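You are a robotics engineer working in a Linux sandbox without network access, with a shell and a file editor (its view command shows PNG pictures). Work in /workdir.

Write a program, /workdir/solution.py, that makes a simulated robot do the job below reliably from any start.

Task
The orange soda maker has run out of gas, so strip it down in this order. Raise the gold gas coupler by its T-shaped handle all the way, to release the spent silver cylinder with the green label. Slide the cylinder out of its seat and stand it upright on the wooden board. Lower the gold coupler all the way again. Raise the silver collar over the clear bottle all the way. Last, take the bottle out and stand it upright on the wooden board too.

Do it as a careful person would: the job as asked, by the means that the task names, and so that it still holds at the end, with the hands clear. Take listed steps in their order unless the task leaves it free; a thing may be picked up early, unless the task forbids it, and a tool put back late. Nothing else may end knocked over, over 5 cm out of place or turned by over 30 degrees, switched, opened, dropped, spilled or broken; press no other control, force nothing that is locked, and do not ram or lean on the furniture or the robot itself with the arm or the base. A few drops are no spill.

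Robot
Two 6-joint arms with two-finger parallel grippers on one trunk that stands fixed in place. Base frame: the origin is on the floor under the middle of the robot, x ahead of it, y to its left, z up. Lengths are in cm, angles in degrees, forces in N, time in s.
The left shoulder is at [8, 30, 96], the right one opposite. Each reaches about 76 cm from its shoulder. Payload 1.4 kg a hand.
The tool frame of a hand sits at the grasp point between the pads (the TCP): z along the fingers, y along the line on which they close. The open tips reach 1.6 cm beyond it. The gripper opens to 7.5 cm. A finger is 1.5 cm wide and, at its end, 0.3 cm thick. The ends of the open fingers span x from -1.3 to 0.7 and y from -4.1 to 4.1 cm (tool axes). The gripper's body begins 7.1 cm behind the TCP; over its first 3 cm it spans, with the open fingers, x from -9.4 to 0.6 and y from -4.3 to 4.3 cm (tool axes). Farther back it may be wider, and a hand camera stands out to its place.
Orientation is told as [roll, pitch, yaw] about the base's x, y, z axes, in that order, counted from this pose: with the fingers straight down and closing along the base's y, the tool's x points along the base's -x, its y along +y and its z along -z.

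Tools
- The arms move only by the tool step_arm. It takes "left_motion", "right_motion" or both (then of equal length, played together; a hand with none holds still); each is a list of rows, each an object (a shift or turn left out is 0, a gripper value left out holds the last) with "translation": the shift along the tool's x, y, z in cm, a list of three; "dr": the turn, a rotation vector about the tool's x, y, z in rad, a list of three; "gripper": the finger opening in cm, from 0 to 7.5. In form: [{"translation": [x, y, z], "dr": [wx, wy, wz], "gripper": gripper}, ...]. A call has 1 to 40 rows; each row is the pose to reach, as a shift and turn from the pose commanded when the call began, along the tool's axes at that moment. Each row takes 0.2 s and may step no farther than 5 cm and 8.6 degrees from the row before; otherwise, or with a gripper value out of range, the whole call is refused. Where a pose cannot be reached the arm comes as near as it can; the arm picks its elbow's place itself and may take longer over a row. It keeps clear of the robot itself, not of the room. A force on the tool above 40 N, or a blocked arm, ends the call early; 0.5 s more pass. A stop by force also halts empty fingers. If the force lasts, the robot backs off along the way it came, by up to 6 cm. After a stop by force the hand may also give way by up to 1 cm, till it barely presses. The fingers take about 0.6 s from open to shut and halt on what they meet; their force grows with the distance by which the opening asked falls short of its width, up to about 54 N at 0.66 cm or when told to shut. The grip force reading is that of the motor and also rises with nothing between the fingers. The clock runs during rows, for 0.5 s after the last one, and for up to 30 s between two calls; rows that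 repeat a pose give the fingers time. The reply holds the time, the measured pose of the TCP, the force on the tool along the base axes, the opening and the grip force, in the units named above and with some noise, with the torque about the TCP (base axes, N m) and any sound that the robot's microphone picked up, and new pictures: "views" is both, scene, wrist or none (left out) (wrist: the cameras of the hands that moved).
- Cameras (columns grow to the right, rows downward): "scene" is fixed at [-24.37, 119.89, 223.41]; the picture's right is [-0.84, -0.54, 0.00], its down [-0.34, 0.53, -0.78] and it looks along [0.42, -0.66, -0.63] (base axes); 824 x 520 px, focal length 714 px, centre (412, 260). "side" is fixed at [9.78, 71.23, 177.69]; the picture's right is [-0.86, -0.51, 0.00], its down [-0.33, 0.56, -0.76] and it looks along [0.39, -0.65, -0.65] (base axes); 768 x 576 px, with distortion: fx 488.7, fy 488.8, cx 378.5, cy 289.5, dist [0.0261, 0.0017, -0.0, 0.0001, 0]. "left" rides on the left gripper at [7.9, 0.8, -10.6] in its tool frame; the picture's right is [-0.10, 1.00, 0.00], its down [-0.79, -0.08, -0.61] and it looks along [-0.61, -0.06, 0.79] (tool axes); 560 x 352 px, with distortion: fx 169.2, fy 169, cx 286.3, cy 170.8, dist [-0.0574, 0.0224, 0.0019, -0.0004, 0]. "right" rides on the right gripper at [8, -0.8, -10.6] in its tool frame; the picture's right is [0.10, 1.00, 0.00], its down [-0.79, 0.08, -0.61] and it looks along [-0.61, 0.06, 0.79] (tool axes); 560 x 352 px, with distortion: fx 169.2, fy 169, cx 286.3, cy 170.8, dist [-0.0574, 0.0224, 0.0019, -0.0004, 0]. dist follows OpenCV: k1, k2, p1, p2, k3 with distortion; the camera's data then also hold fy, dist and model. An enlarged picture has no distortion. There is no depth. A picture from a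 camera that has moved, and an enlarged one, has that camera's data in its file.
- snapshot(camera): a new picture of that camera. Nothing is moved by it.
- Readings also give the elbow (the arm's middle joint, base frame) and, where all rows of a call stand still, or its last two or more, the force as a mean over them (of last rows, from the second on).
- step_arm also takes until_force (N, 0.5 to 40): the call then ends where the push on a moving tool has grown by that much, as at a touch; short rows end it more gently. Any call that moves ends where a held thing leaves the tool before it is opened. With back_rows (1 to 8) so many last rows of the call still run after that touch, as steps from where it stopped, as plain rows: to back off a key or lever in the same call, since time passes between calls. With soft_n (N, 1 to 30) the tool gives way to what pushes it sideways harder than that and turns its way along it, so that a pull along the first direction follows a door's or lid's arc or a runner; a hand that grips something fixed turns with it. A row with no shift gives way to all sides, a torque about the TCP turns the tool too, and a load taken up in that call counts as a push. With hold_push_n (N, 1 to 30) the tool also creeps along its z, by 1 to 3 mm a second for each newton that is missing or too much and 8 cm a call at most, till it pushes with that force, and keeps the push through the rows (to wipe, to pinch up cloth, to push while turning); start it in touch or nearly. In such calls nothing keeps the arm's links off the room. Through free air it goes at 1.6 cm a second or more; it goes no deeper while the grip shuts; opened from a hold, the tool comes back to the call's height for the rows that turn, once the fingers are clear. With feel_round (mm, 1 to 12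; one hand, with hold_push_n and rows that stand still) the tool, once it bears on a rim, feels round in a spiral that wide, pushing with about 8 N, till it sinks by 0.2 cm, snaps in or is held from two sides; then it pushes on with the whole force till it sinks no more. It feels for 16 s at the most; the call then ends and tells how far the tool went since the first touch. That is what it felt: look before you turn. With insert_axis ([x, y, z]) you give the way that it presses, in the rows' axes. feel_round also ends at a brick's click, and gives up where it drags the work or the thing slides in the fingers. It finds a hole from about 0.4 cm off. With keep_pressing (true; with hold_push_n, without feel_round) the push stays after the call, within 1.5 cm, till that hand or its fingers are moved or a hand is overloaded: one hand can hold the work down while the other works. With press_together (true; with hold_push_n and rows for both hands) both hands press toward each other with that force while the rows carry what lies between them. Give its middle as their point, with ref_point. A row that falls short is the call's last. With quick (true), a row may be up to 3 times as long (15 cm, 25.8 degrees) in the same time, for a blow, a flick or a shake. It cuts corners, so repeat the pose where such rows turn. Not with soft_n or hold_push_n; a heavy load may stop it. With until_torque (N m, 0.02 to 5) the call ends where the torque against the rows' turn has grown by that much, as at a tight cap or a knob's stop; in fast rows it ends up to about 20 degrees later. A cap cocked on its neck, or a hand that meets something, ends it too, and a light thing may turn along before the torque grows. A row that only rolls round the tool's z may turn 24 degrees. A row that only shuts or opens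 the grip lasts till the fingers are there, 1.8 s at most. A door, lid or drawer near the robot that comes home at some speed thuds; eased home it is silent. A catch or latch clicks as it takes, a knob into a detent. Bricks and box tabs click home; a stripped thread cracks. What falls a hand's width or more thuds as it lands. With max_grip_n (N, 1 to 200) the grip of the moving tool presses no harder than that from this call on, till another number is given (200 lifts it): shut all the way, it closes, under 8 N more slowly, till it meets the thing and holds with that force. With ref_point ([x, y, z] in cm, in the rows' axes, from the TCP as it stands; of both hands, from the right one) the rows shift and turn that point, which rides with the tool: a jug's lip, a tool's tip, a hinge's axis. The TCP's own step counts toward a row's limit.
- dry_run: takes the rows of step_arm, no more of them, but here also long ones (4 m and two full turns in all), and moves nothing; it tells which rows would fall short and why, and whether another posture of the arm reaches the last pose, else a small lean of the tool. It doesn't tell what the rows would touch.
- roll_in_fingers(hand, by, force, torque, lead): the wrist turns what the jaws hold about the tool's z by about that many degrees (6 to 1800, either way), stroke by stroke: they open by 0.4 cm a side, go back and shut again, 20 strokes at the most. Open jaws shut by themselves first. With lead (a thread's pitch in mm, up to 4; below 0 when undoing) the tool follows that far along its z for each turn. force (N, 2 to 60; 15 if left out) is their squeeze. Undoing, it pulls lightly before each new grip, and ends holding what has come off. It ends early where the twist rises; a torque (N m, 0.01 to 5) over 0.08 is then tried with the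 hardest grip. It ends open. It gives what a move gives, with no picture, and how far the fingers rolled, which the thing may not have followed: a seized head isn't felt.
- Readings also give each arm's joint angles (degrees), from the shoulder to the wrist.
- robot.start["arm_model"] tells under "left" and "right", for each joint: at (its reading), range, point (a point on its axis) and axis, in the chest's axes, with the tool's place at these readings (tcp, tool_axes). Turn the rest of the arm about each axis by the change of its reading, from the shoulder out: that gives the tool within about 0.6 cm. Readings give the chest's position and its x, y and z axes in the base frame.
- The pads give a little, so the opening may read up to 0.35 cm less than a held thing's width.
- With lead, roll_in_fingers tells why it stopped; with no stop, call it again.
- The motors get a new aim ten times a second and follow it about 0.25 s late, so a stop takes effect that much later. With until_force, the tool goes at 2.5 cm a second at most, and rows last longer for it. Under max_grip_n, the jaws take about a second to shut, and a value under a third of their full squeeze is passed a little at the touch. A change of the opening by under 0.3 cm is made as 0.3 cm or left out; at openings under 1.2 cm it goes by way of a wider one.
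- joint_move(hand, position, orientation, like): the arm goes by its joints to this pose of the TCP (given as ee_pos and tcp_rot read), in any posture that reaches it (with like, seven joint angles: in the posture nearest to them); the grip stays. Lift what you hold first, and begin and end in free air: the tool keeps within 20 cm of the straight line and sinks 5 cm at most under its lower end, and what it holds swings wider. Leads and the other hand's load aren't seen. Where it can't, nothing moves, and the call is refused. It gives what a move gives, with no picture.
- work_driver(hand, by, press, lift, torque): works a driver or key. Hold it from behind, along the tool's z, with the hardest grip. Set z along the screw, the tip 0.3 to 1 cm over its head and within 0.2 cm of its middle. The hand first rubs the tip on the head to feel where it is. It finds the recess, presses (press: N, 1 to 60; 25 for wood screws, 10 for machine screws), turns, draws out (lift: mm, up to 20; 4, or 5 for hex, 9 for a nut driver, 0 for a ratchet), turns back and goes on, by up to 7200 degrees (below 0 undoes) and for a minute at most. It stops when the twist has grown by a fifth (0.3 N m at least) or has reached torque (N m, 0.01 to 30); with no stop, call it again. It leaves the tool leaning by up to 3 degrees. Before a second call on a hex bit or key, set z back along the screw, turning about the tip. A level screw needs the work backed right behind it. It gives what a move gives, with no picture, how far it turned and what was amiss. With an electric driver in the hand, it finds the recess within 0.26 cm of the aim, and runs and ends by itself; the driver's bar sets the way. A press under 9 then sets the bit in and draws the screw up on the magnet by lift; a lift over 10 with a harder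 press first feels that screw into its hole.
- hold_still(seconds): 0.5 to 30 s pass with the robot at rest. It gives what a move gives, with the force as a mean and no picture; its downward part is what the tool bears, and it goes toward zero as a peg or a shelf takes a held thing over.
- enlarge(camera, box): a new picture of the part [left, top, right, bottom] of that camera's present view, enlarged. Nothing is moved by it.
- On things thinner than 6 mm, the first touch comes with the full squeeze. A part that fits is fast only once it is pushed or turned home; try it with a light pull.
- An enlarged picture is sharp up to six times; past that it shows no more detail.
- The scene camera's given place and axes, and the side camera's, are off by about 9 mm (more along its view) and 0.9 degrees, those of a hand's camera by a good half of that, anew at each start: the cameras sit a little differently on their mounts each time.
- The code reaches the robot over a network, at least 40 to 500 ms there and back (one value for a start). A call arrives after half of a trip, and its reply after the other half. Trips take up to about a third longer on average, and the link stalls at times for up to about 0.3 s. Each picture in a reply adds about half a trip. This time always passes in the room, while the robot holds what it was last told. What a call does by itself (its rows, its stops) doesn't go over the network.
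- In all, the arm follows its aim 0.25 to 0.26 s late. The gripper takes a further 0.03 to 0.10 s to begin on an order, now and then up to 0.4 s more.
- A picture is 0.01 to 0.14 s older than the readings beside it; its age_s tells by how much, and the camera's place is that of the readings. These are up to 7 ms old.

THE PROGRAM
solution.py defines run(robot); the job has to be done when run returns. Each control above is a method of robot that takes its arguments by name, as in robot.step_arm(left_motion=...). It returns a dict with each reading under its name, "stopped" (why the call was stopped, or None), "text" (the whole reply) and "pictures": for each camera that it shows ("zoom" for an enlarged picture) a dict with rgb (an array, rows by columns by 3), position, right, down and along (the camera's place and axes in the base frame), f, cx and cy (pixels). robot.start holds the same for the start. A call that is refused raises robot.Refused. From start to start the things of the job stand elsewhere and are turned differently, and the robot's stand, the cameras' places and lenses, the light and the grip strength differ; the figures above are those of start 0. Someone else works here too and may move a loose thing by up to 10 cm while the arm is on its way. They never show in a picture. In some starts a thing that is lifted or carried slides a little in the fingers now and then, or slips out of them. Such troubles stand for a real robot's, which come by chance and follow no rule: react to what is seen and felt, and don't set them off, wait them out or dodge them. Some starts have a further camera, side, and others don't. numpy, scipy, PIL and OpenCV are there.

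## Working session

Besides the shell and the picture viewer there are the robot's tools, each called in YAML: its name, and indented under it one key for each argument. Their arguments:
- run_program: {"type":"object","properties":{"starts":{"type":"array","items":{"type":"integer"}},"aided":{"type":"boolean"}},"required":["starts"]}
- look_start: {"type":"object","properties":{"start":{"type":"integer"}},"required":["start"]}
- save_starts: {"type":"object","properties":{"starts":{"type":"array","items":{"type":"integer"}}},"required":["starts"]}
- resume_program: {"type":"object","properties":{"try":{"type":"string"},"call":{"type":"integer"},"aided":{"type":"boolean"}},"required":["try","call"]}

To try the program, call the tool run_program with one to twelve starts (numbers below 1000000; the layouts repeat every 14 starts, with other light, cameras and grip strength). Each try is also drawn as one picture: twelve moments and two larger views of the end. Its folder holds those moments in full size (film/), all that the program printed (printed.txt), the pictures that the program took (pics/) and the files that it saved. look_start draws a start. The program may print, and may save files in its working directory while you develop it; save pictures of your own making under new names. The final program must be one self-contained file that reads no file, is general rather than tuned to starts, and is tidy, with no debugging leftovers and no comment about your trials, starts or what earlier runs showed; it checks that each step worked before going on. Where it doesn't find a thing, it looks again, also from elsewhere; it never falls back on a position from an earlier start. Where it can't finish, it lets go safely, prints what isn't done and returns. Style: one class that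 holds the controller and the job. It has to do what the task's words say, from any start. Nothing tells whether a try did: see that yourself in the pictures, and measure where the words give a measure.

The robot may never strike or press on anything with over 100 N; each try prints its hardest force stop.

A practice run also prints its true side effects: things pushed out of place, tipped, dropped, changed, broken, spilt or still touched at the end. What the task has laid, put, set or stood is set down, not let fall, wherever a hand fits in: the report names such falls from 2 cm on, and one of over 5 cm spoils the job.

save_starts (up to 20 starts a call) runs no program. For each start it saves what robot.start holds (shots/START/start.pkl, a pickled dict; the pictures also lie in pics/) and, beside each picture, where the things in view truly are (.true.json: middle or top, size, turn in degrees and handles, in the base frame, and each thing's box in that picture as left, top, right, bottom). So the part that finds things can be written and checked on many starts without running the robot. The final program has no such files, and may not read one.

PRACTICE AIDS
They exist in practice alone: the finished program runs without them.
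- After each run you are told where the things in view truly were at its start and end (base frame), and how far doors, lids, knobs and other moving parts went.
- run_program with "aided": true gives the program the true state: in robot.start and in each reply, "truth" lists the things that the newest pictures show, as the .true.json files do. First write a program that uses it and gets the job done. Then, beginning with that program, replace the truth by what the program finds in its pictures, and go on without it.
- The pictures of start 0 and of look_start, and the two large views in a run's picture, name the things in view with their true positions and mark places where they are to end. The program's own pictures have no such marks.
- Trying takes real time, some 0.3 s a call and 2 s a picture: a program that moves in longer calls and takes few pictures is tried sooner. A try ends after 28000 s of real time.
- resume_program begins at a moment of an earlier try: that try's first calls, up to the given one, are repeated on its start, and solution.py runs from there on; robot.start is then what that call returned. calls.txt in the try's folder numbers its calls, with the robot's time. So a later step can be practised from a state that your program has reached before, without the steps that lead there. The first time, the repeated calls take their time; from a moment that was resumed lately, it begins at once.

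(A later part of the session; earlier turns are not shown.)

```bash
cd /workdir && cat src/2_ctl.py
```

```text
# ---------------------------------------------------------------- the controller and the job

class SodaMakerJob:
    SIDE = {"left": 1, "right": -1}
    # For each slider: the hand that works it, and its grasp on the handle when the slider is down.
    HANDLE = {"coupler": ("right", frame([-4.4, -8.5, 29.8], hand_axes(55, 0, -90))),
              "collar": ("left", frame([0.0, 12.4, 25.3], hand_axes(-55, 0, 90)))}
    COLUMN_GRASP = frame([-3.2, -1.75, 12.5], hand_axes(0))

    def __init__(self, robot):
        self.robot = robot
        self.reading = dict(robot.start)
        self.aim = {hand: self.read_pose(hand) for hand in self.SIDE}
        self.error = {hand: (np.zeros(3), np.eye(3)) for hand in self.SIDE}
        self.mount = {hand: self.calibrate(hand) for hand in self.SIDE}
        self.machine = np.eye(4)
        self.board = None
        self.raised = {"coupler": 0.0, "collar": 0.0}
        self.standing = {"cylinder": CYLINDER_SEAT, "bottle": BOTTLE_SEAT}
        self.held = {}

    # ------------------------------------------------------------ where the hands are

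    def read_pose(self, hand):
        angles = Rotation.from_euler("xyz", self.reading[hand + "_tcp_rot"], degrees=True)
        return frame(self.reading[hand + "_ee_pos"], angles.as_matrix() @ np.diag([-1, 1, -1]))

    def pose(self, hand):
        """The hand's pose in the machine's frame, freed of the error that its camera last saw."""
        told = self.read_pose(hand)
        offset, twist = self.error[hand]
        return np.linalg.inv(self.machine) @ frame(told[:3, 3] + offset, told[:3, :3] @ twist)

    def correct(self, hand, true_pose):
        told, true = self.read_pose(hand), self.machine @ true_pose
        self.error[hand] = (true[:3, 3] - told[:3, 3], told[:3, :3].T @ true[:3, :3])

    def told_pose(self, hand, pose):
        """What the hand's readings will be at a pose in the machine's frame."""
        true = self.machine @ pose
        offset, twist = self.error[hand]
        return frame(true[:3, 3] - offset, true[:3, :3] @ twist.T)

    def shoulder(self, hand):
        """The arm's first joint in the machine's frame."""
        point = np.add(self.robot.start["arm_model"][hand]["point"][0], self.reading["chest position"])
        return apply(np.linalg.inv(self.machine), point)

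    def joint_twists(self, hand, angles):
        """Each joint's twist per degree, and the arm's whole motion from its model's posture."""
        model, motion, twists = self.robot.start["arm_model"][hand], np.eye(4), []
        for point, axis, zero, angle in zip(model["point"], model["axis"], model["at"], angles):
            point = apply(motion, np.add(point, self.reading["chest position"]))
            twists.append(turns(1, point, [motion[:3, :3] @ axis])[0])
            motion = motion_of((angle - zero) * twists[-1]) @ motion
        return np.array(twists), motion

    def strained(self, hand, pose, force):
        """The aim that keeps the soft arm at a pose in the base frame while it presses with a force."""
        angles = np.array(self.reading[hand + "_joint angles"])
        twists, motion = self.joint_twists(hand, angles)
        tool = np.linalg.inv(motion) @ self.read_pose(hand)
        for _ in range(12):
            now = motion @ tool
            jacobian = np.c_[twists[:, :3] + np.cross(twists[:, 3:], now[:3, 3]), twists[:, 3:]]
            change = np.linalg.lstsq(jacobian.T, difference(now, pose), rcond=1e-4)[0]
            if np.abs(change).max() < 0.1:
                break
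            angles = angles + change * min(1, 15 / np.abs(change).max())
            twists, motion = self.joint_twists(hand, angles)
        torques = np.degrees(jacobian[:, :3]) @ force
        yielded = self.joint_twists(hand, angles + np.degrees(torques / JOINT_STIFFNESS))[1]
        return yielded @ np.linalg.inv(motion) @ pose

    def strain(self, hand, force):
        """The motion from the tool to the aim at which the soft joints press with this force."""
        angles = np.array(self.reading[hand + "_joint angles"])
        twists, motion = self.joint_twists(hand, angles)
        torques = np.degrees(twists) @ np.r_[force, np.cross(self.read_pose(hand)[:3, 3], force)]
        strained = self.joint_twists(hand, angles + np.degrees(torques / JOINT_STIFFNESS))[1]
        return strained @ np.linalg.inv(motion)

    # ------------------------------------------------------------ moving

    def step(self, rows, **options):
        reply = self.robot.step_arm(**{hand + "_motion": rows[hand] for hand in rows}, **options)
        self.reading.update(reply)
        return reply

    def steer(self, routes, pace=3.0, spin=7.0):
        """Lead the aim of one hand, or of both in step, through poses in the base frame."""
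        paths = {hand: [self.aim[hand]] for hand in routes}
        for goals in zip(*routes.values()):
            legs = [difference(paths[hand][-1], goal) for hand, goal in zip(routes, goals)]
            count = 1 + int(max(max(np.linalg.norm(leg[:3]) / pace, np.linalg.norm(leg[3:]) / np.radians(spin))
                                for leg in legs))
            for path, leg in zip(paths.values(), legs):
                path += [nudged(path[-1], leg * k / count) for k in range(1, count + 1)]
        for first in range(1, len(next(iter(paths.values()))), 40):
            rows = {hand: [row(np.linalg.inv(self.aim[hand]) @ pose) for pose in path[first:first + 40]]
                    for hand, path in paths.items()}
            reply = self.step(rows)
            short = re.search(r"as far as the arm can: row (\d+)", reply["text"])
            for hand, path in paths.items():
                done = int(short[1]) - 1 if short else len(rows[hand])
                self.aim[hand] = self.read_pose(hand) if reply["stopped"] else path[first - 1 + done]
            if short or reply["stopped"]:
                raise Setback(reply["stopped"] or "a pose was out of reach")

    def travel(self, hand, *poses, **speeds):
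        """Move through poses in the machine's frame, making up for the hand's present lag."""
        lag = difference(self.read_pose(hand), self.aim[hand])
        self.steer({hand: [nudged(self.told_pose(hand, pose), lag) for pose in poses]}, **speeds)

    def reach(self, hand, *poses, **speeds):
        """Travel, then take up what friction and load still leave between the hand and its goal."""
        self.travel(hand, *poses, **speeds)
        for _ in range(3):
            miss = difference(self.pose(hand), poses[-1])
            if np.linalg.norm(miss[:3]) < 0.2 and np.linalg.norm(miss[3:]) < np.radians(1.2):
                break
            self.travel(hand, poses[-1], pace=1.0)

    def bear(self, hand, line, force):
        """Pull upward with a force, on the vertical through a pose; returns how far the hand rose."""
        goal, before = self.told_pose(hand, line), self.read_pose(hand)[2, 3]
        goal[2, 3] = before
        self.steer({hand: [self.strain(hand, force * Z) @ goal]}, pace=0.7, spin=2.0)
        return self.read_pose(hand)[2, 3] - before

    def load(self, hand):
        """The weight that the hand bears, judged by its sag."""
        pose = self.read_pose(hand)
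        return (self.aim[hand] - pose)[2, 3] / (self.strain(hand, Z) @ pose - pose)[2, 3]

    def set_fingers(self, hand, opening, force=200):
        self.step({hand: [{"gripper": opening}]}, max_grip_n=force)
        return self.reading[hand + "_grip_width"]

    def park_pose(self, hand):
        """A pose clear of the worktop, from which the hand's camera overlooks the job."""
        side = self.SIDE[hand]
        return frame([30, 35 * side, 114], hand_axes(-20 * side, 38))

    def park(self, hand):
        self.travel(hand, np.linalg.inv(self.machine) @ self.park_pose(hand))

    def let_go(self, hand, opening=OPEN, distance=10.0):
        self.set_fingers(hand, opening)
        self.held.pop(hand, None)
        self.travel(hand, self.pose(hand) @ frame(-distance * Z), pace=1.5)

    # ------------------------------------------------------------ seeing

    def calibrate(self, hand):
        """Where the hand's camera truly sits on the tool, from the sight of the open fingers."""
        view = make_view(self.robot.start["pictures"][hand])
        view["pose"] = np.linalg.inv(self.read_pose(hand)) @ view["pose"]
        twists = shifts(0.5) + turns(0.25, view["pose"][:3, 3])
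        motion, _ = fit(view, finger_outline, twists, bands=(0.3, 0.15),
                        windows=(0.25, 0.2, 0.1, 0.1), darker_inside=True)
        return np.linalg.inv(motion) @ view["pose"]

    def hand_view(self, hand):
        view = make_view(self.step({hand: [{}]}, views="wrist")["pictures"][hand])
        view["pose"] = self.pose(hand) @ self.mount[hand]
        mask_gripper(view, self.mount[hand], self.reading[hand + "_grip_width"])
        return view

    def fixed_views(self):
        for camera in ("scene", "side"):
            if camera in self.robot.start["pictures"]:
                yield make_view(self.robot.snapshot(camera=camera)["pictures"][camera])

    def scene(self, without=None):
        """The solids of all that stands in a known place."""
        solids = list(BODY)
        for name, height in self.raised.items():
            if name != without:
                solids += placed(SLIDERS[name], frame(height * Z))
        for name, foot in self.standing.items():
            if name != without:
                solids += placed(LOOSE[name], frame(foot))
        return solids

    def locate(self, hand, spread=0.8, degrees=2.5, without=None, solids=None):
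        """Correct the hand's pose by its camera's view of the machine, or of other solids."""
        view, pose = self.hand_view(hand), self.pose(hand)
        twists = shifts(spread) + turns(degrees, pose[:3, 3])
        motion, share = best_fit(view, solids or self.scene(without), twists)
        if share < GOOD_FIT:
            raise Setback(f"the {hand} hand's camera does not see things where they were")
        self.correct(hand, np.linalg.inv(motion) @ pose)
        view["pose"] = self.pose(hand) @ self.mount[hand]
        return view

    def find_machine(self):
        pose, quality = max((search_machine(view) for view in self.fixed_views()), key=lambda found: found[1])
        self.machine = frame(pose[:3, 3], turn(Z, np.degrees(rotvec(pose[:3, :3])[2])))
        for hand in self.SIDE:
            self.error[hand] = (np.zeros(3), self.error[hand][1])

    def find_board(self):
        view = self.locate("left", 1.5, 3.0)
        self.board, quality = search_board(view, self.scene())
        return quality

    def find_slider(self, hand, name):
        """See how far a slider is raised."""
        view, results = self.locate(hand, without=name), []
        for guess in np.linspace(0, TRAVEL[name], 7):
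            motion, share = fit_solids(view, placed(SLIDERS[name], frame(guess * Z)), shifts(0.5, [Z]),
                                       self.scene(name), bands=())
            results.append((share, guess + motion[2, 3]))
        self.raised[name] = float(np.clip(max(results)[1], 0, TRAVEL[name]))

    def find_held(self, hand):
        """See how the held thing sits in the fingers."""
        name, seat = self.held[hand]
        view, pose = self.hand_view(hand), self.pose(hand)
        up, closing, ahead = pose[:3, :3].T
        twists = (shifts(0.8, [up]) + shifts(0.3, [ahead]) + shifts(0.15, [closing])
                  + turns(4, pose[:3, 3], [closing]) + turns(1.5, pose[:3, 3], [ahead]))
        motion, share = best_fit(view, placed(LOOSE[name], pose @ seat), twists)
        if share > GOOD_FIT:
            self.held[hand] = (name, np.linalg.inv(pose) @ motion @ pose @ seat)
        return view, share

    # ------------------------------------------------------------ skills

    def overview(self, hand):
        """Take the hand's bearings from a place where its camera sees the whole machine."""
        side = self.SIDE[hand]
        self.travel(hand, frame([-21, 17 * side - 2, 20], hand_axes(-28 * side, 25)))
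        self.locate(hand, 2.0, 3.5)

    def grasp(self, hand, name, goal, opening, stops, solids=None):
        """Go in along the fingers, looking at each of the stops on the way, and shut them."""
        self.set_fingers(hand, opening)
        for distance in stops:
            self.reach(hand, goal @ frame(-distance * Z))
            self.locate(hand, solids=solids)
        self.reach(hand, goal @ frame(-4 * Z), pace=2.0)
        self.reach(hand, goal, pace=1.0)
        if abs(self.set_fingers(hand, 0, SQUEEZE.get(name, 200)) - WIDTH[name]) > 0.5:
            raise Setback(f"the fingers missed the {name}")

    def drive(self, hand, name, way, helper):
        """Drive the gripped slider a way up or down to its stop, by ever firmer strokes.

        The pull slants through the machine's foot, and a helper presses the machine down as hard.
        """
        sense, handle = np.sign(way), self.pose(hand)[:3, 3]
        pull = sense * self.machine[:3, :3] @ (handle * [0.5, 0.5, 1] / handle[2])
        start = {each: self.read_pose(each) for each in self.SIDE}
        force, gone = 6.0, 0.0
        while force < 35:
            shares = [0.25, 0.5, 0.75, 1, 1, 1, 1, 0.75, 0.5, 0.25, 0]
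            routes = {hand: [self.strain(hand, (3 + share * (force - 3)) * pull)
                             @ frame(sense * (gone + 1.5 * share) * Z) @ start[hand] for share in shares]}
            if helper:
                routes[helper] = [self.strain(helper, -(4 + share * (force - 3)) * Z) @ start[helper]
                                  for share in shares]
            self.steer(routes, pace=4.5, spin=8.0)
            gain = sense * (self.read_pose(hand) - start[hand])[2, 3] - gone
            gone += gain
            if gain < 0.15 and gone > abs(way) - 0.5:
                break
            if gain < 1.0:
                force += 3
        self.steer({each: [self.read_pose(each)] for each in routes}, pace=1.5)

    def move_slider(self, name, height):
        """Raise or lower a slider by its handle, and see that it got there."""
        hand, grasp = self.HANDLE[name]
        helper = next(other for other in self.SIDE if other != hand) if height > 0 else None
        if helper:
            self.overview(helper)
            self.grasp(helper, "column", self.COLUMN_GRASP, 7.2, [12])
        self.overview(hand)
        self.grasp(hand, name, frame(self.raised[name] * Z) @ grasp, 3.6, [10, 5])
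        self.drive(hand, name, height - self.raised[name], helper)
        self.let_go(hand, 3.0, 8.0)
        self.find_slider(hand, name)
        if helper:
            self.let_go(helper, 7.2, 13.0)
            self.park(helper)
        if abs(self.raised[name] - height) > 0.3:
            raise Setback(f"the {name} stopped short")

    def pick(self, hand, name, yaw, opening, stops, solids=None):
        """Grasp a standing thing and take up its weight."""
        foot = self.standing[name]
        self.grasp(hand, name, frame(foot + GRASP_HEIGHT[name] * Z, hand_axes(yaw)), opening, stops, solids)
        line = self.pose(hand)
        self.held[hand] = (name, np.linalg.inv(line) @ frame(np.r_[line[:2, 3], foot[2]]))
        del self.standing[name]
        for force in np.arange(1.5, 20, 1.2):
            if self.bear(hand, line, force) > 0.3:
                return
        raise Setback(f"the {name} does not come loose")

    def holding_pose(self, hand, foot, yaw=None):
        """The hand's pose that has the held thing upright with its foot at a place."""
        seat = self.held[hand][1]
        ahead = seat[2, :3] if yaw is not None else None
        now = self.pose(hand)[:3, 2]
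        yaw = np.degrees(np.arctan2(now[1], now[0])) if yaw is None else yaw
        own_yaw = np.degrees(np.arctan2(seat[2, 1], seat[2, 0]))
        return frame(foot, turn(Z, yaw - own_yaw)) @ np.linalg.inv(seat)

    def facing(self, hand, place):
        """The yaw at which the hand points from its shoulder to a place."""
        x, y, _ = place - self.shoulder(hand)
        return np.degrees(np.arctan2(y, x))

    def carry(self, hand, place, yaw=None):
        """Carry the held thing upright to a place, in stages that keep its sag made up."""
        start, end = self.pose(hand), self.holding_pose(hand, place, yaw)
        way = difference(start, end)
        count = 1 + int(np.linalg.norm(way[:3]) / 9)
        for k in range(1, count):
            self.travel(hand, nudged(start, way * k / count), pace=1.5, spin=4.0)
        self.reach(hand, end, pace=1.5, spin=4.0)

    def set_down(self, hand, place):
        """Lower the held thing until what lies below bears it, and let go."""
        name = self.held[hand][0]
        self.carry(hand, place + 1.0 * Z)
        line, force = self.holding_pose(hand, place), self.load(hand) - 1.0
        for _ in range(16):
            if self.bear(hand, line, force) > -0.25:
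                if force < -1:
                    break
                force -= 1.5
        self.bear(hand, line, -0.5)
        self.let_go(hand, distance=11.0)
        self.standing[name] = place

    def board_places(self, margin):
        """Places on the board that keep a margin from its edges."""
        xs, ys = (np.linspace(margin - half, half - margin, 21) for half in BOARD_SIZE[:2] / 2)
        return apply(self.board, [[x, y, BOARD_SIZE[2]] for x in xs for y in ys])

    def radius(self, hand, places):
        return np.linalg.norm((places - self.shoulder(hand))[..., :2], axis=-1)

    # ------------------------------------------------------------ the job

    def prepare(self):
        self.steer({hand: [frame([30, 30 * side, 100], hand_axes(0, 90)), self.park_pose(hand)]
                    for hand, side in self.SIDE.items()})
        self.find_machine()

    def unseat_cylinder(self):
        """Lift the cylinder clear of its cup, swing its foot out and draw its valve from the coupler."""
        hand, yaw = "right", 55
        self.travel(hand, frame([-15, -19, 24], hand_axes(45, 10, -45)))
        self.pick(hand, "cylinder", yaw, OPEN, [13, 7])
        lifted = CYLINDER_SEAT + (CUP_DEPTH + 0.7) * Z
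        self.carry(hand, lifted, yaw)
        start, valve = self.holding_pose(hand, lifted, yaw), lifted + CYLINDER_HEIGHT * Z
        swings = [motion_of(turns(angle, valve, [start[:3, 1]])[0]) @ start for angle in (5, 10, 15)]
        self.travel(hand, *swings, pace=0.7, spin=2.0)
        self.travel(hand, frame(-2.0 * Z) @ swings[-1], pace=0.7)
        self.carry(hand, np.r_[(CYLINDER_SEAT - 9 * start[:3, 2])[:2], 4.0], yaw)

    def stand_cylinder(self):
        self.find_board()
        self.unseat_cylinder()
        hand = "right"
        self.find_held(hand)
        places = self.board_places(5.0)
        places = places[places[:, 0] > -12]
        radius = self.radius(hand, places)
        place = places[np.argmin(np.maximum(radius, 66) + 0.1 * np.linalg.norm(places - self.board[:3, 3], axis=1))]
        for y in (-12, 12):
            way_point = np.array([-10.5, y, 4.0])
            self.carry(hand, way_point, self.facing(hand, way_point))
        self.find_held(hand)
        self.carry(hand, place + 1.8 * Z, self.facing(hand, place))
        self.set_down(hand, place)
        self.travel(hand, frame([-21, -5, 20], hand_axes(25, 15)))
        self.park(hand)
        hand = "left"
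        self.find_board()
        self.pick(hand, "cylinder", self.facing(hand, place), OPEN, [13, 7], placed(LOOSE["cylinder"], frame(place)))
        self.carry(hand, place + 1.5 * Z)
        places = self.board_places(6.0)
        places = places[(self.radius(hand, places) < 66) & (places[:, 1] < 44)]
        place = places[np.argmax(places[:, 1] + 0.5 * places[:, 0])]
        self.find_held(hand)
        self.carry(hand, place + 1.5 * Z, self.facing(hand, place))
        self.set_down(hand, place)
        self.park(hand)
        self.find_board()

    def stand_bottle(self):
        hand = "left"
        self.overview(hand)
        self.pick(hand, "bottle", -10, 6.0, [12, 6])
        self.carry(hand, BOTTLE_SEAT + 1.2 * Z)
        self.carry(hand, BOTTLE_SEAT + [-8.0, 5.0, 1.2])
        self.find_held(hand)
        places = self.board_places(7.0)
        place = places[np.argmin(np.linalg.norm(places - [-5, 26, 0], axis=1))]
        self.carry(hand, BOTTLE_SEAT + [-9.0, 6.0, 2.6])
        self.carry(hand, place + 2.0 * Z, self.facing(hand, place))
        self.set_down(hand, place)
        self.park(hand)
        self.find_board()

    def run(self):
        self.prepare()
        self.move_slider("coupler", TRAVEL["coupler"])
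        self.stand_cylinder()
        self.move_slider("coupler", 0.0)
        self.move_slider("collar", TRAVEL["collar"])
        self.stand_bottle()
```

```bash
cd /workdir && cat src/dev.py; cat job.py; cat lg.sh; cat t3.py; cat kin.py; ls . runs
```

```text
# ======================= development only
import pickle, time, traceback
np.set_printoptions(precision=2, suppress=True, linewidth=190)
_LOG = open('log.txt', 'w')
def log(*a, **k):
    print(*a, file=_LOG, flush=True, **k)
def ypr(R): return Rotation.from_matrix(R @ turn(Y, 90).T).as_euler('ZYX', degrees=True).round(1)
def draw(view, solids, name):
    im = np.clip(np.exp(view['log']) - 15, 0, 255); im = (255 * (im / 255) ** .7).astype(np.uint8)
    im = cv2.resize(im, None, fx=2, fy=2, interpolation=cv2.INTER_CUBIC)
    P = outline(view, solids)[0]
    if len(P):
        for u, v in (project(view, P) * 2 + .5): cv2.circle(im, (int(u * 16), int(v * 16)), 12, (0, 255, 255), -1, cv2.LINE_AA, 4)
    cv2.imwrite(name, im[:, :, ::-1], [cv2.IMWRITE_JPEG_QUALITY, 85])
_best_fit = best_fit
JOB = []
def best_fit(view, solids, twists, blockers=()):
    t = time.process_time(); motion, share = _best_fit(view, solids, twists, blockers); s = JOB[0]; s.fits += 1
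    eye = view['pose'][:3, 3] + 13 * view['pose'][:3, 2]
    name = 'fit%03d_%02d' % (s.n, s.fits)
    log('   %s share %.2f moved' % (name, share), (apply(motion, eye) - eye).round(1), np.degrees(rotvec(motion[:3, :3])).round(1), '%.1fs' % (time.process_time() - t))
    draw(view, placed(solids, motion), name + '.jpg')
    pickle.dump(dict(pic=s.pic, pose=view['pose'], clear=view['clear'] > 0, solids=solids, twists=twists, blockers=blockers, motion=motion, share=share), open(name + '.pkl', 'wb'))
    return motion, share
class Dev(SodaMakerJob):
    n = 0; fits = 0; T = {}; pic = None
    def __init__(s, robot):
        JOB.append(s); super().__init__(robot); s.truth()
    def truth(s):
        t = s.reading.get('truth')
        if t: s.T.update({x['name']: x for x in (t if isinstance(t, list) else t['things'])})
        return s.T
    def tru(s):
        T = s.truth()
        if 'soda maker' not in T: return ''
        m = np.array(T['soda maker']['centre']) - 18.5 * Z
        f = lambda n, h: '%st%s' % ((np.array(T[n]['centre']) - m - h * Z).round(1), T[n].get('tilt')) if n in T else ''
        return '| m%st%s y%s cp %s col %s cyl%s bot%s' % (m[:2].round(1), T['soda maker']['tilt'], round(T['soda maker']['yaw'] % 360 - 180), T.get('gas coupler', {}).get('now'), T.get('soda maker collar', {}).get('now'), f('gas cylinder', 13.6), f('soda bottle', 11.25))
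    def step(s, rows, **o):
        r = super().step(rows, **o); s.n += 1
        if r.get('pictures'): s.pic = next(iter(r['pictures'].values()))
        extra = [l[:250] for l in r['text'].split('\n') if not l.startswith(('time', 'left_', 'right_', 'chest', 'stopped', 'stops so', 'truth')) and 'joints allow' not in l and l.strip()]
        for hand in rows:
            P = s.pose(hand); last = rows[hand][-1]
            lag = difference(s.read_pose(hand), s.aim[hand] @ frame(last.get('translation', [0, 0, 0]), Rotation.from_rotvec(last.get('dr', [0, 0, 0])).as_matrix()))
            log('%d %.0fs %s n%d' % (s.n, r['time'], hand[0], len(rows[hand])), P[:3, 3].round(1), ypr(P[:3, :3]).round().astype(int), 'lag', lag[:3].round(1), 'F%s w%.2f' % (np.array(r[hand + '_ft_force']).round().astype(int), r[hand + '_grip_width']), ('!! %s %s' % (r['stopped'] or '', extra or '')) if r['stopped'] or extra else '', s.tru())
        return r
    def find_board(s, *a, **k):
        q = super().find_board(*a, **k); T = s.T.get('wooden board'); b = s.board
        log('   board', b[:2, 3], round(np.degrees(np.arctan2(b[1, 0], b[0, 0])) % 180), q, (np.array(T['centre']) - s.T['soda maker']['centre'])[:2] if T else '', T['yaw'] % 180 if T else '')
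        return q
def _trace(name):
    f = getattr(SodaMakerJob, name)
    def g(s, *a, **k):
        log('>>', name, *[x.round(1) if isinstance(x, np.ndarray) and x.ndim == 1 else x for x in a if isinstance(x, (str, float, int)) or (isinstance(x, np.ndarray) and x.ndim == 1)], '@%d' % s.n)
        try: r = f(s, *a, **k)
        except Setback as e: log('!! setback in', name, e); raise
        if name == 'find_slider': log('   raised', s.raised, s.tru())
        if name == 'find_machine': log('   machine', s.machine[:3, 3], np.degrees(rotvec(s.machine[:3, :3]))[2], s.tru())
        if name in ('set_down', 'pick', 'drive'): log('   done', name, s.tru())
        return r
    setattr(Dev, name, g)
for _n in ('grasp', 'drive', 'pick', 'set_down', 'find_slider', 'find_machine', 'find_held', 'unseat_cylinder', 'move_slider'): _trace(_n)
def run(robot):
    try: Dev(robot).run()
    except Exception: log('!!', traceback.format_exc())
def run(robot):
    s=Dev.__new__(Dev); JOB.append(s); s.robot=robot; s.reading=dict(robot.start); h='right'
    s.error={k:(np.zeros(3),np.eye(3)) for k in s.SIDE}; s.machine=frame([58,-9,91]); s.aim={k:s.read_pose(k) for k in s.SIDE}
    R0=s.read_pose(h); log(s.pose(h)[:3,3],ypr(R0[:3,:3]))
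    C=(s.strained(h,R0,Z)-R0)[2,3]; W=6.4/C; log('C',C,'W',W)
    s.aim[h]=s.strained(h,R0,W*Z)
    off=ypr(R0[:3,:3])-[55,0,0]; z=s.pose(h)[2,3]; rec=[]
    W=12.
    for (x,y,yaw) in((-9,-14,45),(-10.5,-8,35),(-10.5,0,35),(-10.5,8,40),(-10.5,14,45),(-10.5,20,48),(-10.5,26,50)):
        g=s.machine@frame([x,y,z+1],hand_axes(yaw+off[0],off[1],off[2]))
        for dz in(0,2,0):
            gg=frame(dz*Z)@g; a=s.strained(h,gg,W*Z)
            try: s.steer({h:[a]},pace=1.5,spin=4)
            except Setback as e: log('!!',e); return
            p=s.read_pose(h); log('     miss',difference(gg,p)[:3],np.degrees(difference(gg,p)[3:]).round(1),'lag %.2f'%np.linalg.norm(difference(p,a)[:3]))
            rec.append((a,p,s.reading[h+'_joint angles'])); pickle.dump(rec,open('rec.pkl','wb'))
        r=s.step({h:[{}]*2})
        if r['stopped']: return
# usage: lg.sh dir [grep pattern] [width]
grep -E "${2:-.}" $1/log.txt | sed 's/  */ /g; s/\[ /[/g; s/ \]/]/g; s/\. / /g; s/\.\]/]/g; s/np.float64//g' | cut -c1-${3:-200}
from kin import *
import json,glob
np.set_printoptions(precision=1,suppress=True,linewidth=170)
r=pickle.load(open('runs/007_start1/rec.pkl','rb')); print([k for k in r[0][2] if not k.startswith(('left_','right_'))])
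K=np.array([80,80,80,40,10,10.])
def C(h,p,R):
    q,e=arms[h].ik(np.array(p,float),R); pc,Rc,P,A=arms[h].fk(q,True)
    J=np.vstack([np.cross(A,pc-P).T/100,A.T]); c=J@np.diag(1/K)@J.T; return q,e,np.r_[c[:3,2]*1000,np.degrees(c[3:,2]*10)]
L=[]
for i in range(14):
    T={}
    for f in glob.glob(f'shots/{i}/pics/*.true.json'): T.update({t['name']:t for t in json.load(open(f))['things']})
    m=np.array(T['soda maker']['centre'])-[0,0,18.5]; b=np.array(T['wooden board']['centre']); y=np.radians(T['wooden board']['yaw'])
    R=np.array([[np.cos(y),-np.sin(y)],[np.sin(y),np.cos(y)]])
    g=np.array([[u,v] for u in np.linspace(-13.5,13.5,28) for v in np.linspace(-8,8,17)])@R.T+b[:2]
    dd=np.linalg.norm(g-[6,-30],axis=1); L.append((m,b,T['wooden board']['yaw']))
    print(i,m[:2],'board rel',(b-m)[:2],round(T['wooden board']['yaw']%180),'nearest',g[dd.argmin()]-m[:2],'radius %.1f'%dd.min())
pickle.dump(L,open('layouts.pkl','wb'))
for h,p,opts in(('right',[-4,-8.5,35],[(8,0,90),(40,0,-90),(60,0,-90),(75,0,-90),(60,-20,-90)]),('left',[0,12.3,29.8],[(-10,0,-90),(-60,0,90),(-90,0,90),(-75,0,90)])):
  for o in opts:
    for m in([53,-9,91],[63,-14,91],[68,-4,91]):
        q,e,c=C(h,np.add(m,p),hand_rot(*o)); R=Ro.from_rotvec(np.radians(c[3:]*2)).as_matrix()@hand_rot(*o); e2=arms[h].ik(np.add(m,p)+2*c[:3],R,q)[1]
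        print(h,o,m[:2],q.round(),'e %.1f %.1f'%(e,e2),c)
import numpy as np, pickle
from scipy.spatial.transform import Rotation as Ro
R0=np.diag([-1.,1,-1])
def rot_of(rpy): return Ro.from_euler('xyz',rpy,degrees=True).as_matrix()@R0
def hand_rot(yaw,down=0.,roll=0.):
    # fingers point along yaw, dipped by down; roll 0: camera below
    return Ro.from_euler('ZYX',[yaw,down,roll],degrees=True).as_matrix()@np.array([[0,0,1.],[0,1,0],[-1,0,0]])
class Arm:
    def __init__(s,m,chest):
        k=[0,1,3,4,5,6]
        s.at=np.array(m['at'])[k]; s.lim=np.array(m['range'])[k]
        s.pt=np.array(m['point'])[k]+chest; s.ax=np.array(m['axis'])[k]; s.ax/=np.linalg.norm(s.ax,axis=1)[:,None]
        s.p0=np.array(m['tcp'])+chest; s.R0=Ro.from_matrix(np.array(m['tool_axes']).T).as_matrix()
    def fk(s,q,full=False):
        R=np.eye(3);t=np.zeros(3);P=[];A=[]
        for i in range(6):
            P.append(R@s.pt[i]+t);A.append(R@s.ax[i])
            Ri=Ro.from_rotvec(s.ax[i]*np.radians(q[i]-s.at[i])).as_matrix()
            t=t+R@(s.pt[i]-Ri@s.pt[i]);R=R@Ri
        p=R@s.p0+t
        return (p,R@s.R0,np.array(P),np.array(A)) if full else (p,R@s.R0)
    def ik(s,p,R,q=None):
        q=np.array([0,50,90,-20,90,0.] if q is None else q,float)
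        for _ in range(100):
            pc,Rc,P,A=s.fk(q,True)
            e=np.r_[p-pc,20*Ro.from_matrix(R@Rc.T).as_rotvec()]
            if np.linalg.norm(e)<.02:break
            J=np.vstack([np.cross(A,pc-P).T,20*A.T])
            dq=np.degrees(np.linalg.solve(J.T@J+1*np.eye(6),J.T@e))
            q=np.clip(q+dq*min(1,20/np.abs(dq).max()),s.lim[:,0],s.lim[:,1])
        return q,np.linalg.norm(e)
d=pickle.load(open('/workdir/shots/0/start.pkl','rb'))
arms={h:Arm(d['arm_model'][h],np.array(d['chest position'])) for h in('left','right')}
if __name__=='__main__':
    np.set_printoptions(precision=0,suppress=True,linewidth=150)
    print(hand_rot(0,90).round(2))
    def t(h,p,*a):
        q,e=arms[h].ik(np.array(p,float),hand_rot(*a));print(h,p,a,q,'%.1f'%e,'elbow',arms[h].fk(q,True)[2][2],'wrist',arms[h].fk(q,True)[2][3])
    for x in(25,30,35,40,45,53,68):
        for z in(105,115,125): t('right',[x,-20,z],15,0)
    for p in([55,15,108],[55,22,108],[56,26,108],[58,28,108],[60,30,108],[42,0,112]):
        for dn in(0,20): t('right',p,np.degrees(np.arctan2(p[1]+30,p[0]-6)),dn)
    for x in(53,68):
        for y in(-8,2):
            for yaw in(0,-30,-60): t('left',[x,y,112],yaw,0)
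.:
__pycache__
a.png
b.png
base.py
c.png
fitfing.py
fitgeo.py
geo.pkl
geo.py
job.py
job_009.py
kin.py
layouts.pkl
lg.sh
m0.png
m1.png
m2.png
m3.png
mk.sh
mont.py
ov.py
pics
runs
shots
solution.py
src
start0
t1.py
t2.py
t3.py
tab.py

runs:
002_start1
002_start5
003_start2
004_start1
004_start5
004_start8
005_start1
006_start1
007_start1
008_start1
008_start4
009_start1
010_start1
011_start1
012_start1
013_start1
```

View /workdir/start0/pics/000_side.png

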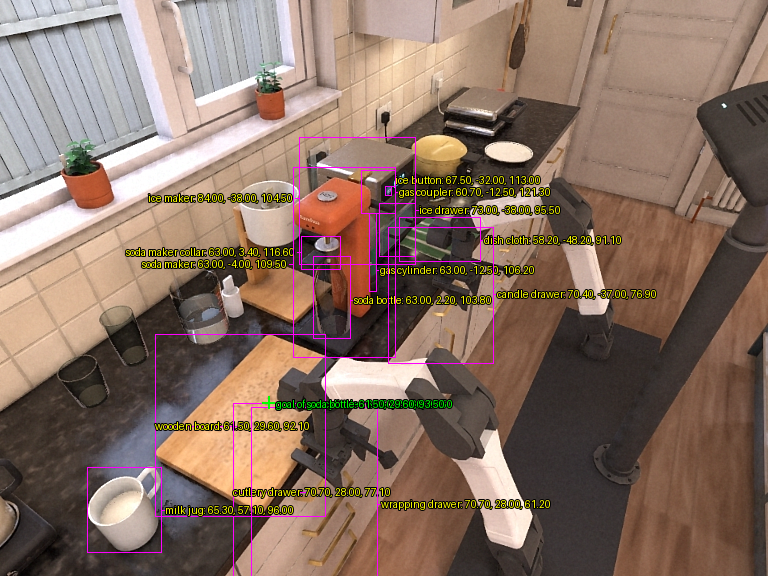

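```bash
cd /workdir && sh lg.sh runs/012_start1 . 210 | tail -95; ls runs/012_start1 | head -50; cat runs/012_start1/printed.txt | head -30
```

```text
32 65s r n11 [-4.3 -8.7 32.5] [54 0 -91] lag [-0.5 0.1 1] F[6 0 4] w1.14 | m[58 -9.2]t0 y0 cp 2.71 col 4.5 cyl[0 -8.5 1.6]t0 bot[0 6.2 1.5]t0
32 65s l n11 [-3.1 -1.5 12.4] [1 -1 0] lag [-0.1 0.3 -2.9] F[-5 5 1] w5.31 | m[58 -9.2]t0 y0 cp 2.71 col 4.5 cyl[0 -8.5 1.6]t0 bot[0 6.2 1.5]t0
33 68s r n11 [-4.3 -8.8 33.8] [54 0 -91] lag [-0.6 0.2 0.8] F[4 1 4] w1.14 | m[58 -9.2]t0 y0 cp 3.98 col 4.5 cyl[0 -8.5 1.6]t0 bot[0 6.2 1.5]t0
33 68s l n11 [-3.1 -1.6 12.4] [0 -2 0] lag [-0 0.4 -2.9] F[-4 4 1] w5.28 | m[58 -9.2]t0 y0 cp 3.98 col 4.5 cyl[0 -8.5 1.6]t0 bot[0 6.2 1.5]t0
34 71s r n11 [-4.5 -8.9 35] [54 0 -91] lag [-0.4 0.3 0.8] F[4 0 4] w1.17 | m[57.8 -9.5]t0 y0 cp 5.2 col 4.5 cyl[0 -8.5 1.6]t0 bot[0 6.2 1.5]t0
34 71s l n11 [-3.2 -1.8 12.4] [0 -2 0] lag [0.1 0.6 -2.9] F[0 -3 0] w5.28 | m[57.8 -9.5]t0 y0 cp 5.2 col 4.5 cyl[0 -8.5 1.6]t0 bot[0 6.2 1.5]t0
35 74s r n11 [-4.5 -8.9 35.1] [54 1 -90] lag [-0.4 0.3 2] F[0 -2 0] w1.17 | m[57.8 -9.7]t0 y0 cp 5.2 col 4.5 cyl[-0.1 -8.5 1.6]t0 bot[0 6.2 1.7]t0
35 74s l n11 [-3.3 -1.9 12.5] [0 -2 0] lag [0.1 0.7 -2.9] F[-2 0 0] w5.31 | m[57.8 -9.7]t0 y0 cp 5.2 col 4.5 cyl[-0.1 -8.5 1.6]t0 bot[0 6.2 1.7]t0
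36 76s r n3 [-4.5 -9 35] [54 1 -90] lag [-0 0 0.1] F[-5 -2 -3] w1.17 | m[57.8 -9.7]t0 y0 cp 5.2 col 4.5 cyl[-0.1 -8.5 1.6]t0 bot[0 6.2 1.7]t0
36 76s l n3 [-3.4 -2 12.6] [0 -2 0] lag [0.1 0.1 -0.1] F[4 -5 3] w5.28 | m[57.8 -9.7]t0 y0 cp 5.2 col 4.5 cyl[-0.1 -8.5 1.6]t0 bot[0 6.2 1.7]t0
 done drive | m[57.8 -9.7]t0 y0 cp 5.2 col 4.5 cyl[-0.1 -8.5 1.6]t0 bot[0 6.2 1.7]t0
37 77s r n1 [-4.5 -9 35.1] [54 1 -90] lag [0 0 0] F[-3 -1 -3] w2.97 | m[57.8 -9.7]t0 y0 cp 5.2 col 4.5 cyl[-0.1 -8.5 1.6]t0 bot[0 6.2 1.5]t0
38 80s r n6 [-9 -15.4 35.4] [54 1 -90] lag [-0.3 -0 -0.1] F[6 0 3] w2.97 | m[57.8 -9.7]t0 y0 cp 5.2 col 4.5 cyl[-0.1 -8.5 1.6]t0 bot[0 6.2 1.5]t0
>> find_slider right coupler @38
39 81s r n1 [-9 -15.4 35.4] [54 1 -90] lag [-0.3 -0 -0.1] F[3 0 2] w2.97 | m[57.8 -9.7]t0 y0 cp 5.2 col 4.5 cyl[-0.1 -8.5 1.6]t0 bot[0 6.2 1.5]t0
 fit039_06 share 0.64 moved [-0.5 -1.4 -0.1] [1.4 -0.7 0.2] 0.2s
 raised {'coupler': 5.192621354606965, 'collar': 0.0} | m[57.8 -9.7]t0 y0 cp 5.2 col 4.5 cyl[-0.1 -8.5 1.6]t0 bot[0 6.2 1.5]t0
40 82s l n1 [-3.4 -2 12.5] [0 -2 0] lag [0.1 0.1 -0.1] F[2 -3 0] w7.20 | m[57.8 -9.7]t0 y0 cp 5.2 col 4.5 cyl[-0.1 -8.5 1.6]t0 bot[0 6.2 1.5]t0
41 85s l n9 [-16.1 -1.8 11.4] [0 -1 0] lag [-0.2 -0 0.6] F[3 -5 0] w7.20 | m[57.8 -9.7]t0 y0 cp 5.2 col 4.5 cyl[-0.1 -8.5 1.6]t0 bot[0 6.2 1.5]t0
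42 90s l n17 [-28.6 44.5 23.8] [-18 37 0] lag [0.1 0 0.2] F[-2 -3 -6] w7.20 | m[57.8 -9.7]t0 y0 cp 5.2 col 4.5 cyl[-0.1 -8.5 1.6]t0 bot[0 6.2 1.5]t0
43 91s l n1 [-28.5 44.5 23.9] [-18 38 0] lag [0.1 0 0.1] F[0 -2 -4] w7.20 | m[57.8 -9.7]t0 y0 cp 5.2 col 4.5 cyl[-0.1 -8.5 1.6]t0 bot[0 6.2 1.5]t0
 fit043_07 share 0.64 moved [-1 -0.9 -0.4] [0.4 -1.3 -0.9] 0.2s
 board [-1.71 36.4] 179 0.7266717529296876 [-1.2 36.6] 179.0
>> unseat_cylinder @43
44 94s r n7 [-14.9 -19 24.1] [45 10 -46] lag [-0.4 0 -0.2] F[3 0 2] w2.97 | m[57.8 -9.7]t0 y0 cp 5.2 col 4.5 cyl[-0.1 -8.5 1.6]t0 bot[0 6.2 1.5]t0
>> pick right cylinder 55 7.5 @44
>> grasp right cylinder 7.5 @44
45 95s r n1 [-14.9 -19 24.1] [45 10 -45] lag [-0.3 0 -0.1] F[2 -1 1] w7.50 | m[57.8 -9.7]t0 y0 cp 5.2 col 4.5 cyl[-0.1 -8.5 1.6]t0 bot[0 6.2 1.5]t0
46 97s r n7 [-7.9 -19.1 15.9] [55 0 0] lag [0.1 -0.1 -0.1] F[-2 1 0] w7.50 | m[57.8 -9.7]t0 y0 cp 5.2 col 4.5 cyl[-0.1 -8.5 1.6]t0 bot[0 6.2 1.5]t0
47 98s r n1 [-7.5 -19.2 15.9] [55 0 0] lag [0.1 -0 -0] F[-5 2 -1] w7.50 | m[57.8 -9.7]t0 y0 cp 5.2 col 4.5 cyl[-0.1 -8.5 1.6]t0 bot[0 6.2 1.5]t0
48 100s r n1 [-7.5 -19.2 16] [55 0 0] lag [0.1 -0 -0] F[-4 1 0] w7.50 | m[57.8 -9.7]t0 y0 cp 5.2 col 4.5 cyl[-0.1 -8.5 1.6]t0 bot[0 6.2 1.5]t0
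 fit048_08 share 0.56 moved [-0.3 0.4 0.8] [-2.1 1.4 0.6] 0.3s
49 102s r n3 [-4.2 -14.3 16.1] [56 0 0] lag [0.3 -0 -0.1] F[-7 0 -1] w7.50 | m[57.8 -9.7]t0 y0 cp 5.2 col 4.5 cyl[-0.1 -8.5 1.6]t0 bot[0 6.2 1.5]t0
50 103s r n1 [-4.2 -14.2 16.1] [56 0 0] lag [0.3 -0 -0.1] F[-4 0 0] w7.50 | m[57.8 -9.7]t0 y0 cp 5.2 col 4.5 cyl[-0.1 -8.5 1.6]t0 bot[0 6.2 1.5]t0
 fit050_09 share 0.62 moved [-0.1 0.2 -0] [0.3 -0.1 0.2] 0.2s
51 104s r n2 [-2.3 -11.9 15.8] [55 0 0] lag [0.2 0.1 0.1] F[-6 1 0] w7.50 | m[57.8 -9.7]t0 y0 cp 5.2 col 4.5 cyl[-0.1 -8.5 1.6]t0 bot[0 6.2 1.5]t0
52 106s r n1 [-2.2 -11.9 15.8] [55 0 0] lag [0.1 0.2 0.3] F[-4 0 -2] w7.50 | m[57.8 -9.7]t0 y0 cp 5.2 col 4.5 cyl[-0.1 -8.5 1.6]t0 bot[0 6.2 1.5]t0
53 107s r n1 [-2.1 -11.8 15.7] [55 0 0] lag [-0 0.2 0.6] F[4 -1 -1] w7.50 | m[57.8 -9.7]t0 y0 cp 5.2 col 4.5 cyl[-0.1 -8.5 1.6]t0 bot[0 6.2 1.5]t0
54 108s r n1 [-2.2 -11.8 15.7] [55 0 0] lag [-0.1 0.2 0.9] F[2 -1 -3] w7.50 | m[57.8 -9.7]t0 y0 cp 5.2 col 4.5 cyl[-0.1 -8.5 1.6]t0 bot[0 6.2 1.5]t0
55 109s r n4 [-0.4 -8.5 17.1] [55 0 -1] lag [0.3 0.2 -0.2] F[-4 -1 0] w7.50 | m[57.8 -9.7]t0 y0 cp 5.2 col 4.5 cyl[-0.1 -8.5 1.6]t0 bot[0 6.2 1.5]t0
56 111s r n2 [0 -8.5 16] [55 0 0] lag [0.2 0.2 -0.3] F[-7 0 0] w7.50 | m[57.8 -9.7]t0 y0 cp 5.2 col 4.5 cyl[-0.1 -8.5 1.6]t0 bot[0 6.2 1.5]t0
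57 113s r n1 [0.1 -8.4 16] [55 0 0] lag [0.2 0.1 -0.2] F[-1 -1 1] w5.79 | m[57.8 -9.7]t0 y0 cp 5.2 col 4.5 cyl[-0.1 -8.5 1.6]t0 bot[0 6.2 1.5]t0
58 114s r n2 [0.1 -8.5 16] [55 0 0] lag [0 0 0.8] F[-1 0 -1] w5.79 | m[57.8 -9.7]t0 y0 cp 5.2 col 4.5 cyl[-0.1 -8.5 1.6]t0 bot[0 6.2 1.5]t0
59 116s r n2 [0.1 -8.5 16.1] [55 0 0] lag [-0 0.1 1.5] F[-4 0 -5] w5.79 | m[57.8 -9.7]t0 y0 cp 5.2 col 4.5 cyl[-0.1 -8.4 1.6]t0 bot[0 6.2 1.5]t0
60 117s r n2 [0.1 -8.5 16.1] [55 0 0] lag [-0 0.1 2.2] F[0 1 -5] w5.79 | m[57.8 -9.7]t0 y0 cp 5.2 col 4.5 cyl[-0.1 -8.4 1.6]t0 bot[0 6.2 1.5]t0
61 118s r n2 [0.1 -8.5 16.1] [55 0 0] lag [-0.1 0.1 2.9] F[-1 0 -6] w5.79 | m[57.8 -9.7]t0 y0 cp 5.2 col 4.5 cyl[-0.1 -8.4 1.6]t0 bot[0 6.2 1.5]t0
62 120s r n2 [0.1 -8.4 16.2] [55 0 0] lag [-0.1 0 3.5] F[2 0 -7] w5.79 | m[57.8 -9.7]t0 y0 cp 5.2 col 4.5 cyl[0 -8.4 1.6]t0 bot[0 6.2 1.5]t0
63 121s r n2 [0.1 -8.5 16.2] [55 1 0] lag [-0.2 0.2 4.3] F[2 -1 -9] w5.79 | m[57.8 -9.7]t0 y0 cp 5.2 col 4.5 cyl[0 -8.4 1.6]t0 bot[0 6.2 1.5]t0
64 122s r n2 [0.2 -8.5 16.2] [54 1 0] lag [-0.2 0.1 4.9] F[1 0 -8] w5.79 | m[57.8 -9.7]t0 y0 cp 5.2 col 4.5 cyl[0 -8.4 1.6]t1 bot[0 6.2 1.5]t0
65 124s r n2 [0.1 -8.4 16.3] [55 1 1] lag [-0.2 0.1 5.6] F[3 0 -9] w5.79 | m[57.8 -9.7]t0 y0 cp 5.2 col 4.5 cyl[-0.1 -8.4 1.6]t1 bot[0 6.2 1.5]t0
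66 125s r n2 [0.1 -8.5 16.3] [55 1 1] lag [-0.3 0.2 6.4] F[-1 1 -12] w5.79 | m[57.8 -9.7]t0 y0 cp 5.19 col 4.5 cyl[-0.1 -8.5 1.7]t1 bot[0 6.2 1.5]t0
67 126s r n2 [0.2 -8.5 16.3] [54 1 1] lag [-0.5 0.2 7] F[1 0 -8] w5.79 | m[57.8 -9.7]t0 y0 cp 5.19 col 4.5 cyl[0 -8.5 1.7]t1 bot[0 6.2 1.5]t0
68 128s r n2 [0.2 -8.5 16.4] [54 1 1] lag [-0.6 0.3 7.7] F[8 0 -10] w5.79 | m[57.8 -9.7]t0 y0 cp 5.19 col 4.5 cyl[0 -8.5 1.7]t1 bot[0 6.2 1.5]t0
69 129s r n2 [0.2 -8.6 16.6] [54 1 1] lag [-0.7 0.4 8.2] F[3 0 -12] w5.79 | m[57.8 -9.7]t0 y0 cp 5.19 col 4.5 cyl[0 -8.5 1.9]t1 bot[0 6.2 1.5]t0
70 130s r n2 [0.1 -8.6 17.2] [54 1 1] lag [-0.8 0.4 8.6] F[1 0 -13] w5.79 | m[57.7 -9.7]t0 y0 cp 5.19 col 4.5 cyl[0 -8.6 2.4]t1 bot[0.1 6.2 1.5]t0
 done pick | m[57.7 -9.7]t0 y0 cp 5.19 col 4.5 cyl[0 -8.6 2.4]t1 bot[0.1 6.2 1.5]t0
71 132s r n3 [0.1 -8.3 20.5] [56 0 2] lag [-1 0.2 8.8] F[-1 0 -13] w5.79 | m[57.7 -9.7]t0 y0 cp 5.2 col 4.5 cyl[0.1 -8.2 5.7]t2 bot[0.1 6.2 1.5]t0
72 133s r n1 [0.2 -8.4 20.6] [56 0 2] lag [-1.2 0.1 8.9] F[6 0 -11] w5.79 | m[57.7 -9.7]t0 y0 cp 5.2 col 4.5 cyl[0.1 -8.2 5.8]t2 bot[0.1 6.2 1.5]t0
73 134s r n1 [-0.1 -8.5 21.1] [55 0 0] lag [-1.1 0.1 8.5] F[7 -1 -9] w5.79 | m[57.7 -9.7]t0 y0 cp 5.2 col 4.5 cyl[-0.2 -8.4 6.3]t1 bot[0.1 6.2 1.5]t0
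74 135s r n1 [-0.1 -8.5 21.2] [55 0 0] lag [-1 0 8] F[10 1 -6] w5.79 | m[57.7 -9.7]t0 y0 cp 5.2 col 4.5 cyl[-0.1 -8.4 6.5]t1 bot[0.1 6.2 1.5]t0
75 138s r n9 [-2.8 -11.5 20.9] [53 15 -1] lag [-0.1 0.3 8.2] F[2 -1 -12] w5.79 | m[57.7 -9.7]t0 y0 cp 5.2 col 4.5 cyl[-3.1 -11.7 6.1]t15 bot[0.1 6.2 1.5]t0
76 139s r n3 [-2.5 -11.4 20.8] [54 15 -1] lag [0.5 0.5 6.6] F[-6 0 -10] w5.79 | m[57.7 -9.7]t0 y0 cp 5.2 col 4.5 cyl[-2.7 -11.6 6]t14 bot[0.1 6.2 1.5]t0
77 141s r n4 [-4.6 -15.2 20.4] [59 -4 -1] lag [-0.1 -0.1 4.5] F[0 1 -6] w5.79 | m[57.7 -9.7]t0 y0 cp 5.2 col 4.5 cyl[-4.9 -14.9 5.9]t5 bot[0.1 6.2 1.5]t0
78 143s r n3 [-5.2 -15.8 17.5] [55 1 1] lag [-0.1 -0.2 5.5] F[9 -2 -9] w5.79 | m[57.7 -9.7]t0 y0 cp 5.2 col 4.5 cyl[-5.5 -15.6 2.8]t2 bot[0.1 6.2 1.5]t0
79 144s r n1 [-5.2 -15.9 17.6] [55 0 1] lag [-0 -0.1 6.2] F[-2 2 -11] w5.79 | m[57.7 -9.7]t0 y0 cp 5.2 col 4.5 cyl[-5.5 -15.7 3]t1 bot[0.1 6.2 1.5]t0
80 145s r n1 [-5 -15.9 18.2] [55 0 1] lag [-0.1 -0.1 6.4] F[-1 1 -14] w5.79 | m[57.7 -9.7]t0 y0 cp 5.2 col 4.5 cyl[-5.3 -15.7 3.6]t1 bot[0.1 6.2 1.5]t0
>> find_held right @80
81 146s r n1 [-5 -15.9 18.2] [55 0 1] lag [-0.1 -0.1 6.4] F[0 1 -13] w5.79 | m[57.7 -9.7]t0 y0 cp 5.2 col 4.5 cyl[-5.3 -15.7 3.6]t1 bot[0.1 6.2 1.5]t0
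 fit081_10 share 0.92 moved [-0 0 0.1] [0.9 -1.2 -0] 0.1s
82 149s r n11 [-11 -12.2 15.4] [14 6 -4] lag [0.3 0 9.3] F[5 -1 -8] w5.79 | m[57.7 -9.7]t0 y0 cp 5.2 col 4.5 cyl[-11.4 -12.2 0.9]t6 bot[0.1 6.2 1.5]t0
83 151s r n3 [-10.5 -12.1 16.8] [12 4 0] lag [0.3 0.1 10.7] F[-6 -2 -11] w5.79 | m[57.7 -9.7]t0 y0 cp 5.2 col 4.5 cyl[-11 -12 2.2]t3 bot[0.1 6.2 1.5]t0
84 152s r n2 [-10.2 -12 18.2] [12 2 0] lag [-0 0.1 10.8] F[-5 -1 -11] w5.79 | m[57.7 -9.7]t0 y0 cp 5.2 col 4.5 cyl[-10.6 -11.9 3.6]t1 bot[0.1 6.2 1.5]t0
85 154s r n1 [-11 -12.1 14.5] [13 10 0] lag [0.4 0.1 14.6] F[0 0 -1] w5.76 !! stopped in row 1 (right hand): the arm was blocked; the commanded pose is now the measured one | m[57.7 -9.7]t0 y0 cp 5.2 col 4.5 cy
!! Traceback (most recent call last):
 File "solution.py", line 862, in run
 try: Dev(robot).run()
 ~~~~~~~~~~~~~~^^
 File "solution.py", line 792, in run
 self.stand_cylinder()
 ~~~~~~~~~~~~~~~~~~~^^
 File "solution.py", line 755, in stand_cylinder
 self.carry(hand, way_point, self.facing(hand, way_point))
 ~~~~~~~~~~^^^^^^^^^^^^^^^^^^^^^^^^^^^^^^^^^^^^^^^^^^^^^^^
 File "solution.py", line 700, in carry
 self.reach(hand, end, pace=1.5, spin=4.0)
 ~~~~~~~~~~^^^^^^^^^^^^^^^^^^^^^^^^^^^^^^^
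 File "solution.py", line 498, in reach
 self.travel(hand, poses[-1], pace=1.0)
 ~~~~~~~~~~~^^^^^^^^^^^^^^^^^^^^^^^^^^^
 File "solution.py", line 489, in travel
 self.steer({hand: [nudged(self.told_pose(hand, pose), lag) for pose in poses]}, **speeds)
 ~~~~~~~~~~^^^^^^^^^^^^^^^^^^^^^^^^^^^^^^^^^^^^^^^^^^^^^^^^^^^^^^^^^^^^^^^^^^^^^^^^^^^^^^^
 File "solution.py", line 484, in steer
 raise Setback(reply["stopped"] or "a pose was out of reach")
<run_path>.Setback: stopped in row 1 (right hand): the arm was blocked; the commanded pose is now the measured one
calls.txt
film
film.png
fit003_01.jpg
fit003_01.pkl
fit007_02.jpg
fit007_02.pkl
fit013_03.jpg
fit013_03.pkl
fit017_04.jpg
fit017_04.pkl
fit022_05.jpg
fit022_05.pkl
fit039_06.jpg
fit039_06.pkl
fit043_07.jpg
fit043_07.pkl
fit048_08.jpg
fit048_08.pkl
fit050_09.jpg
fit050_09.pkl
fit081_10.jpg
fit081_10.pkl
log.txt
pics
printed.txt
solution.py
```

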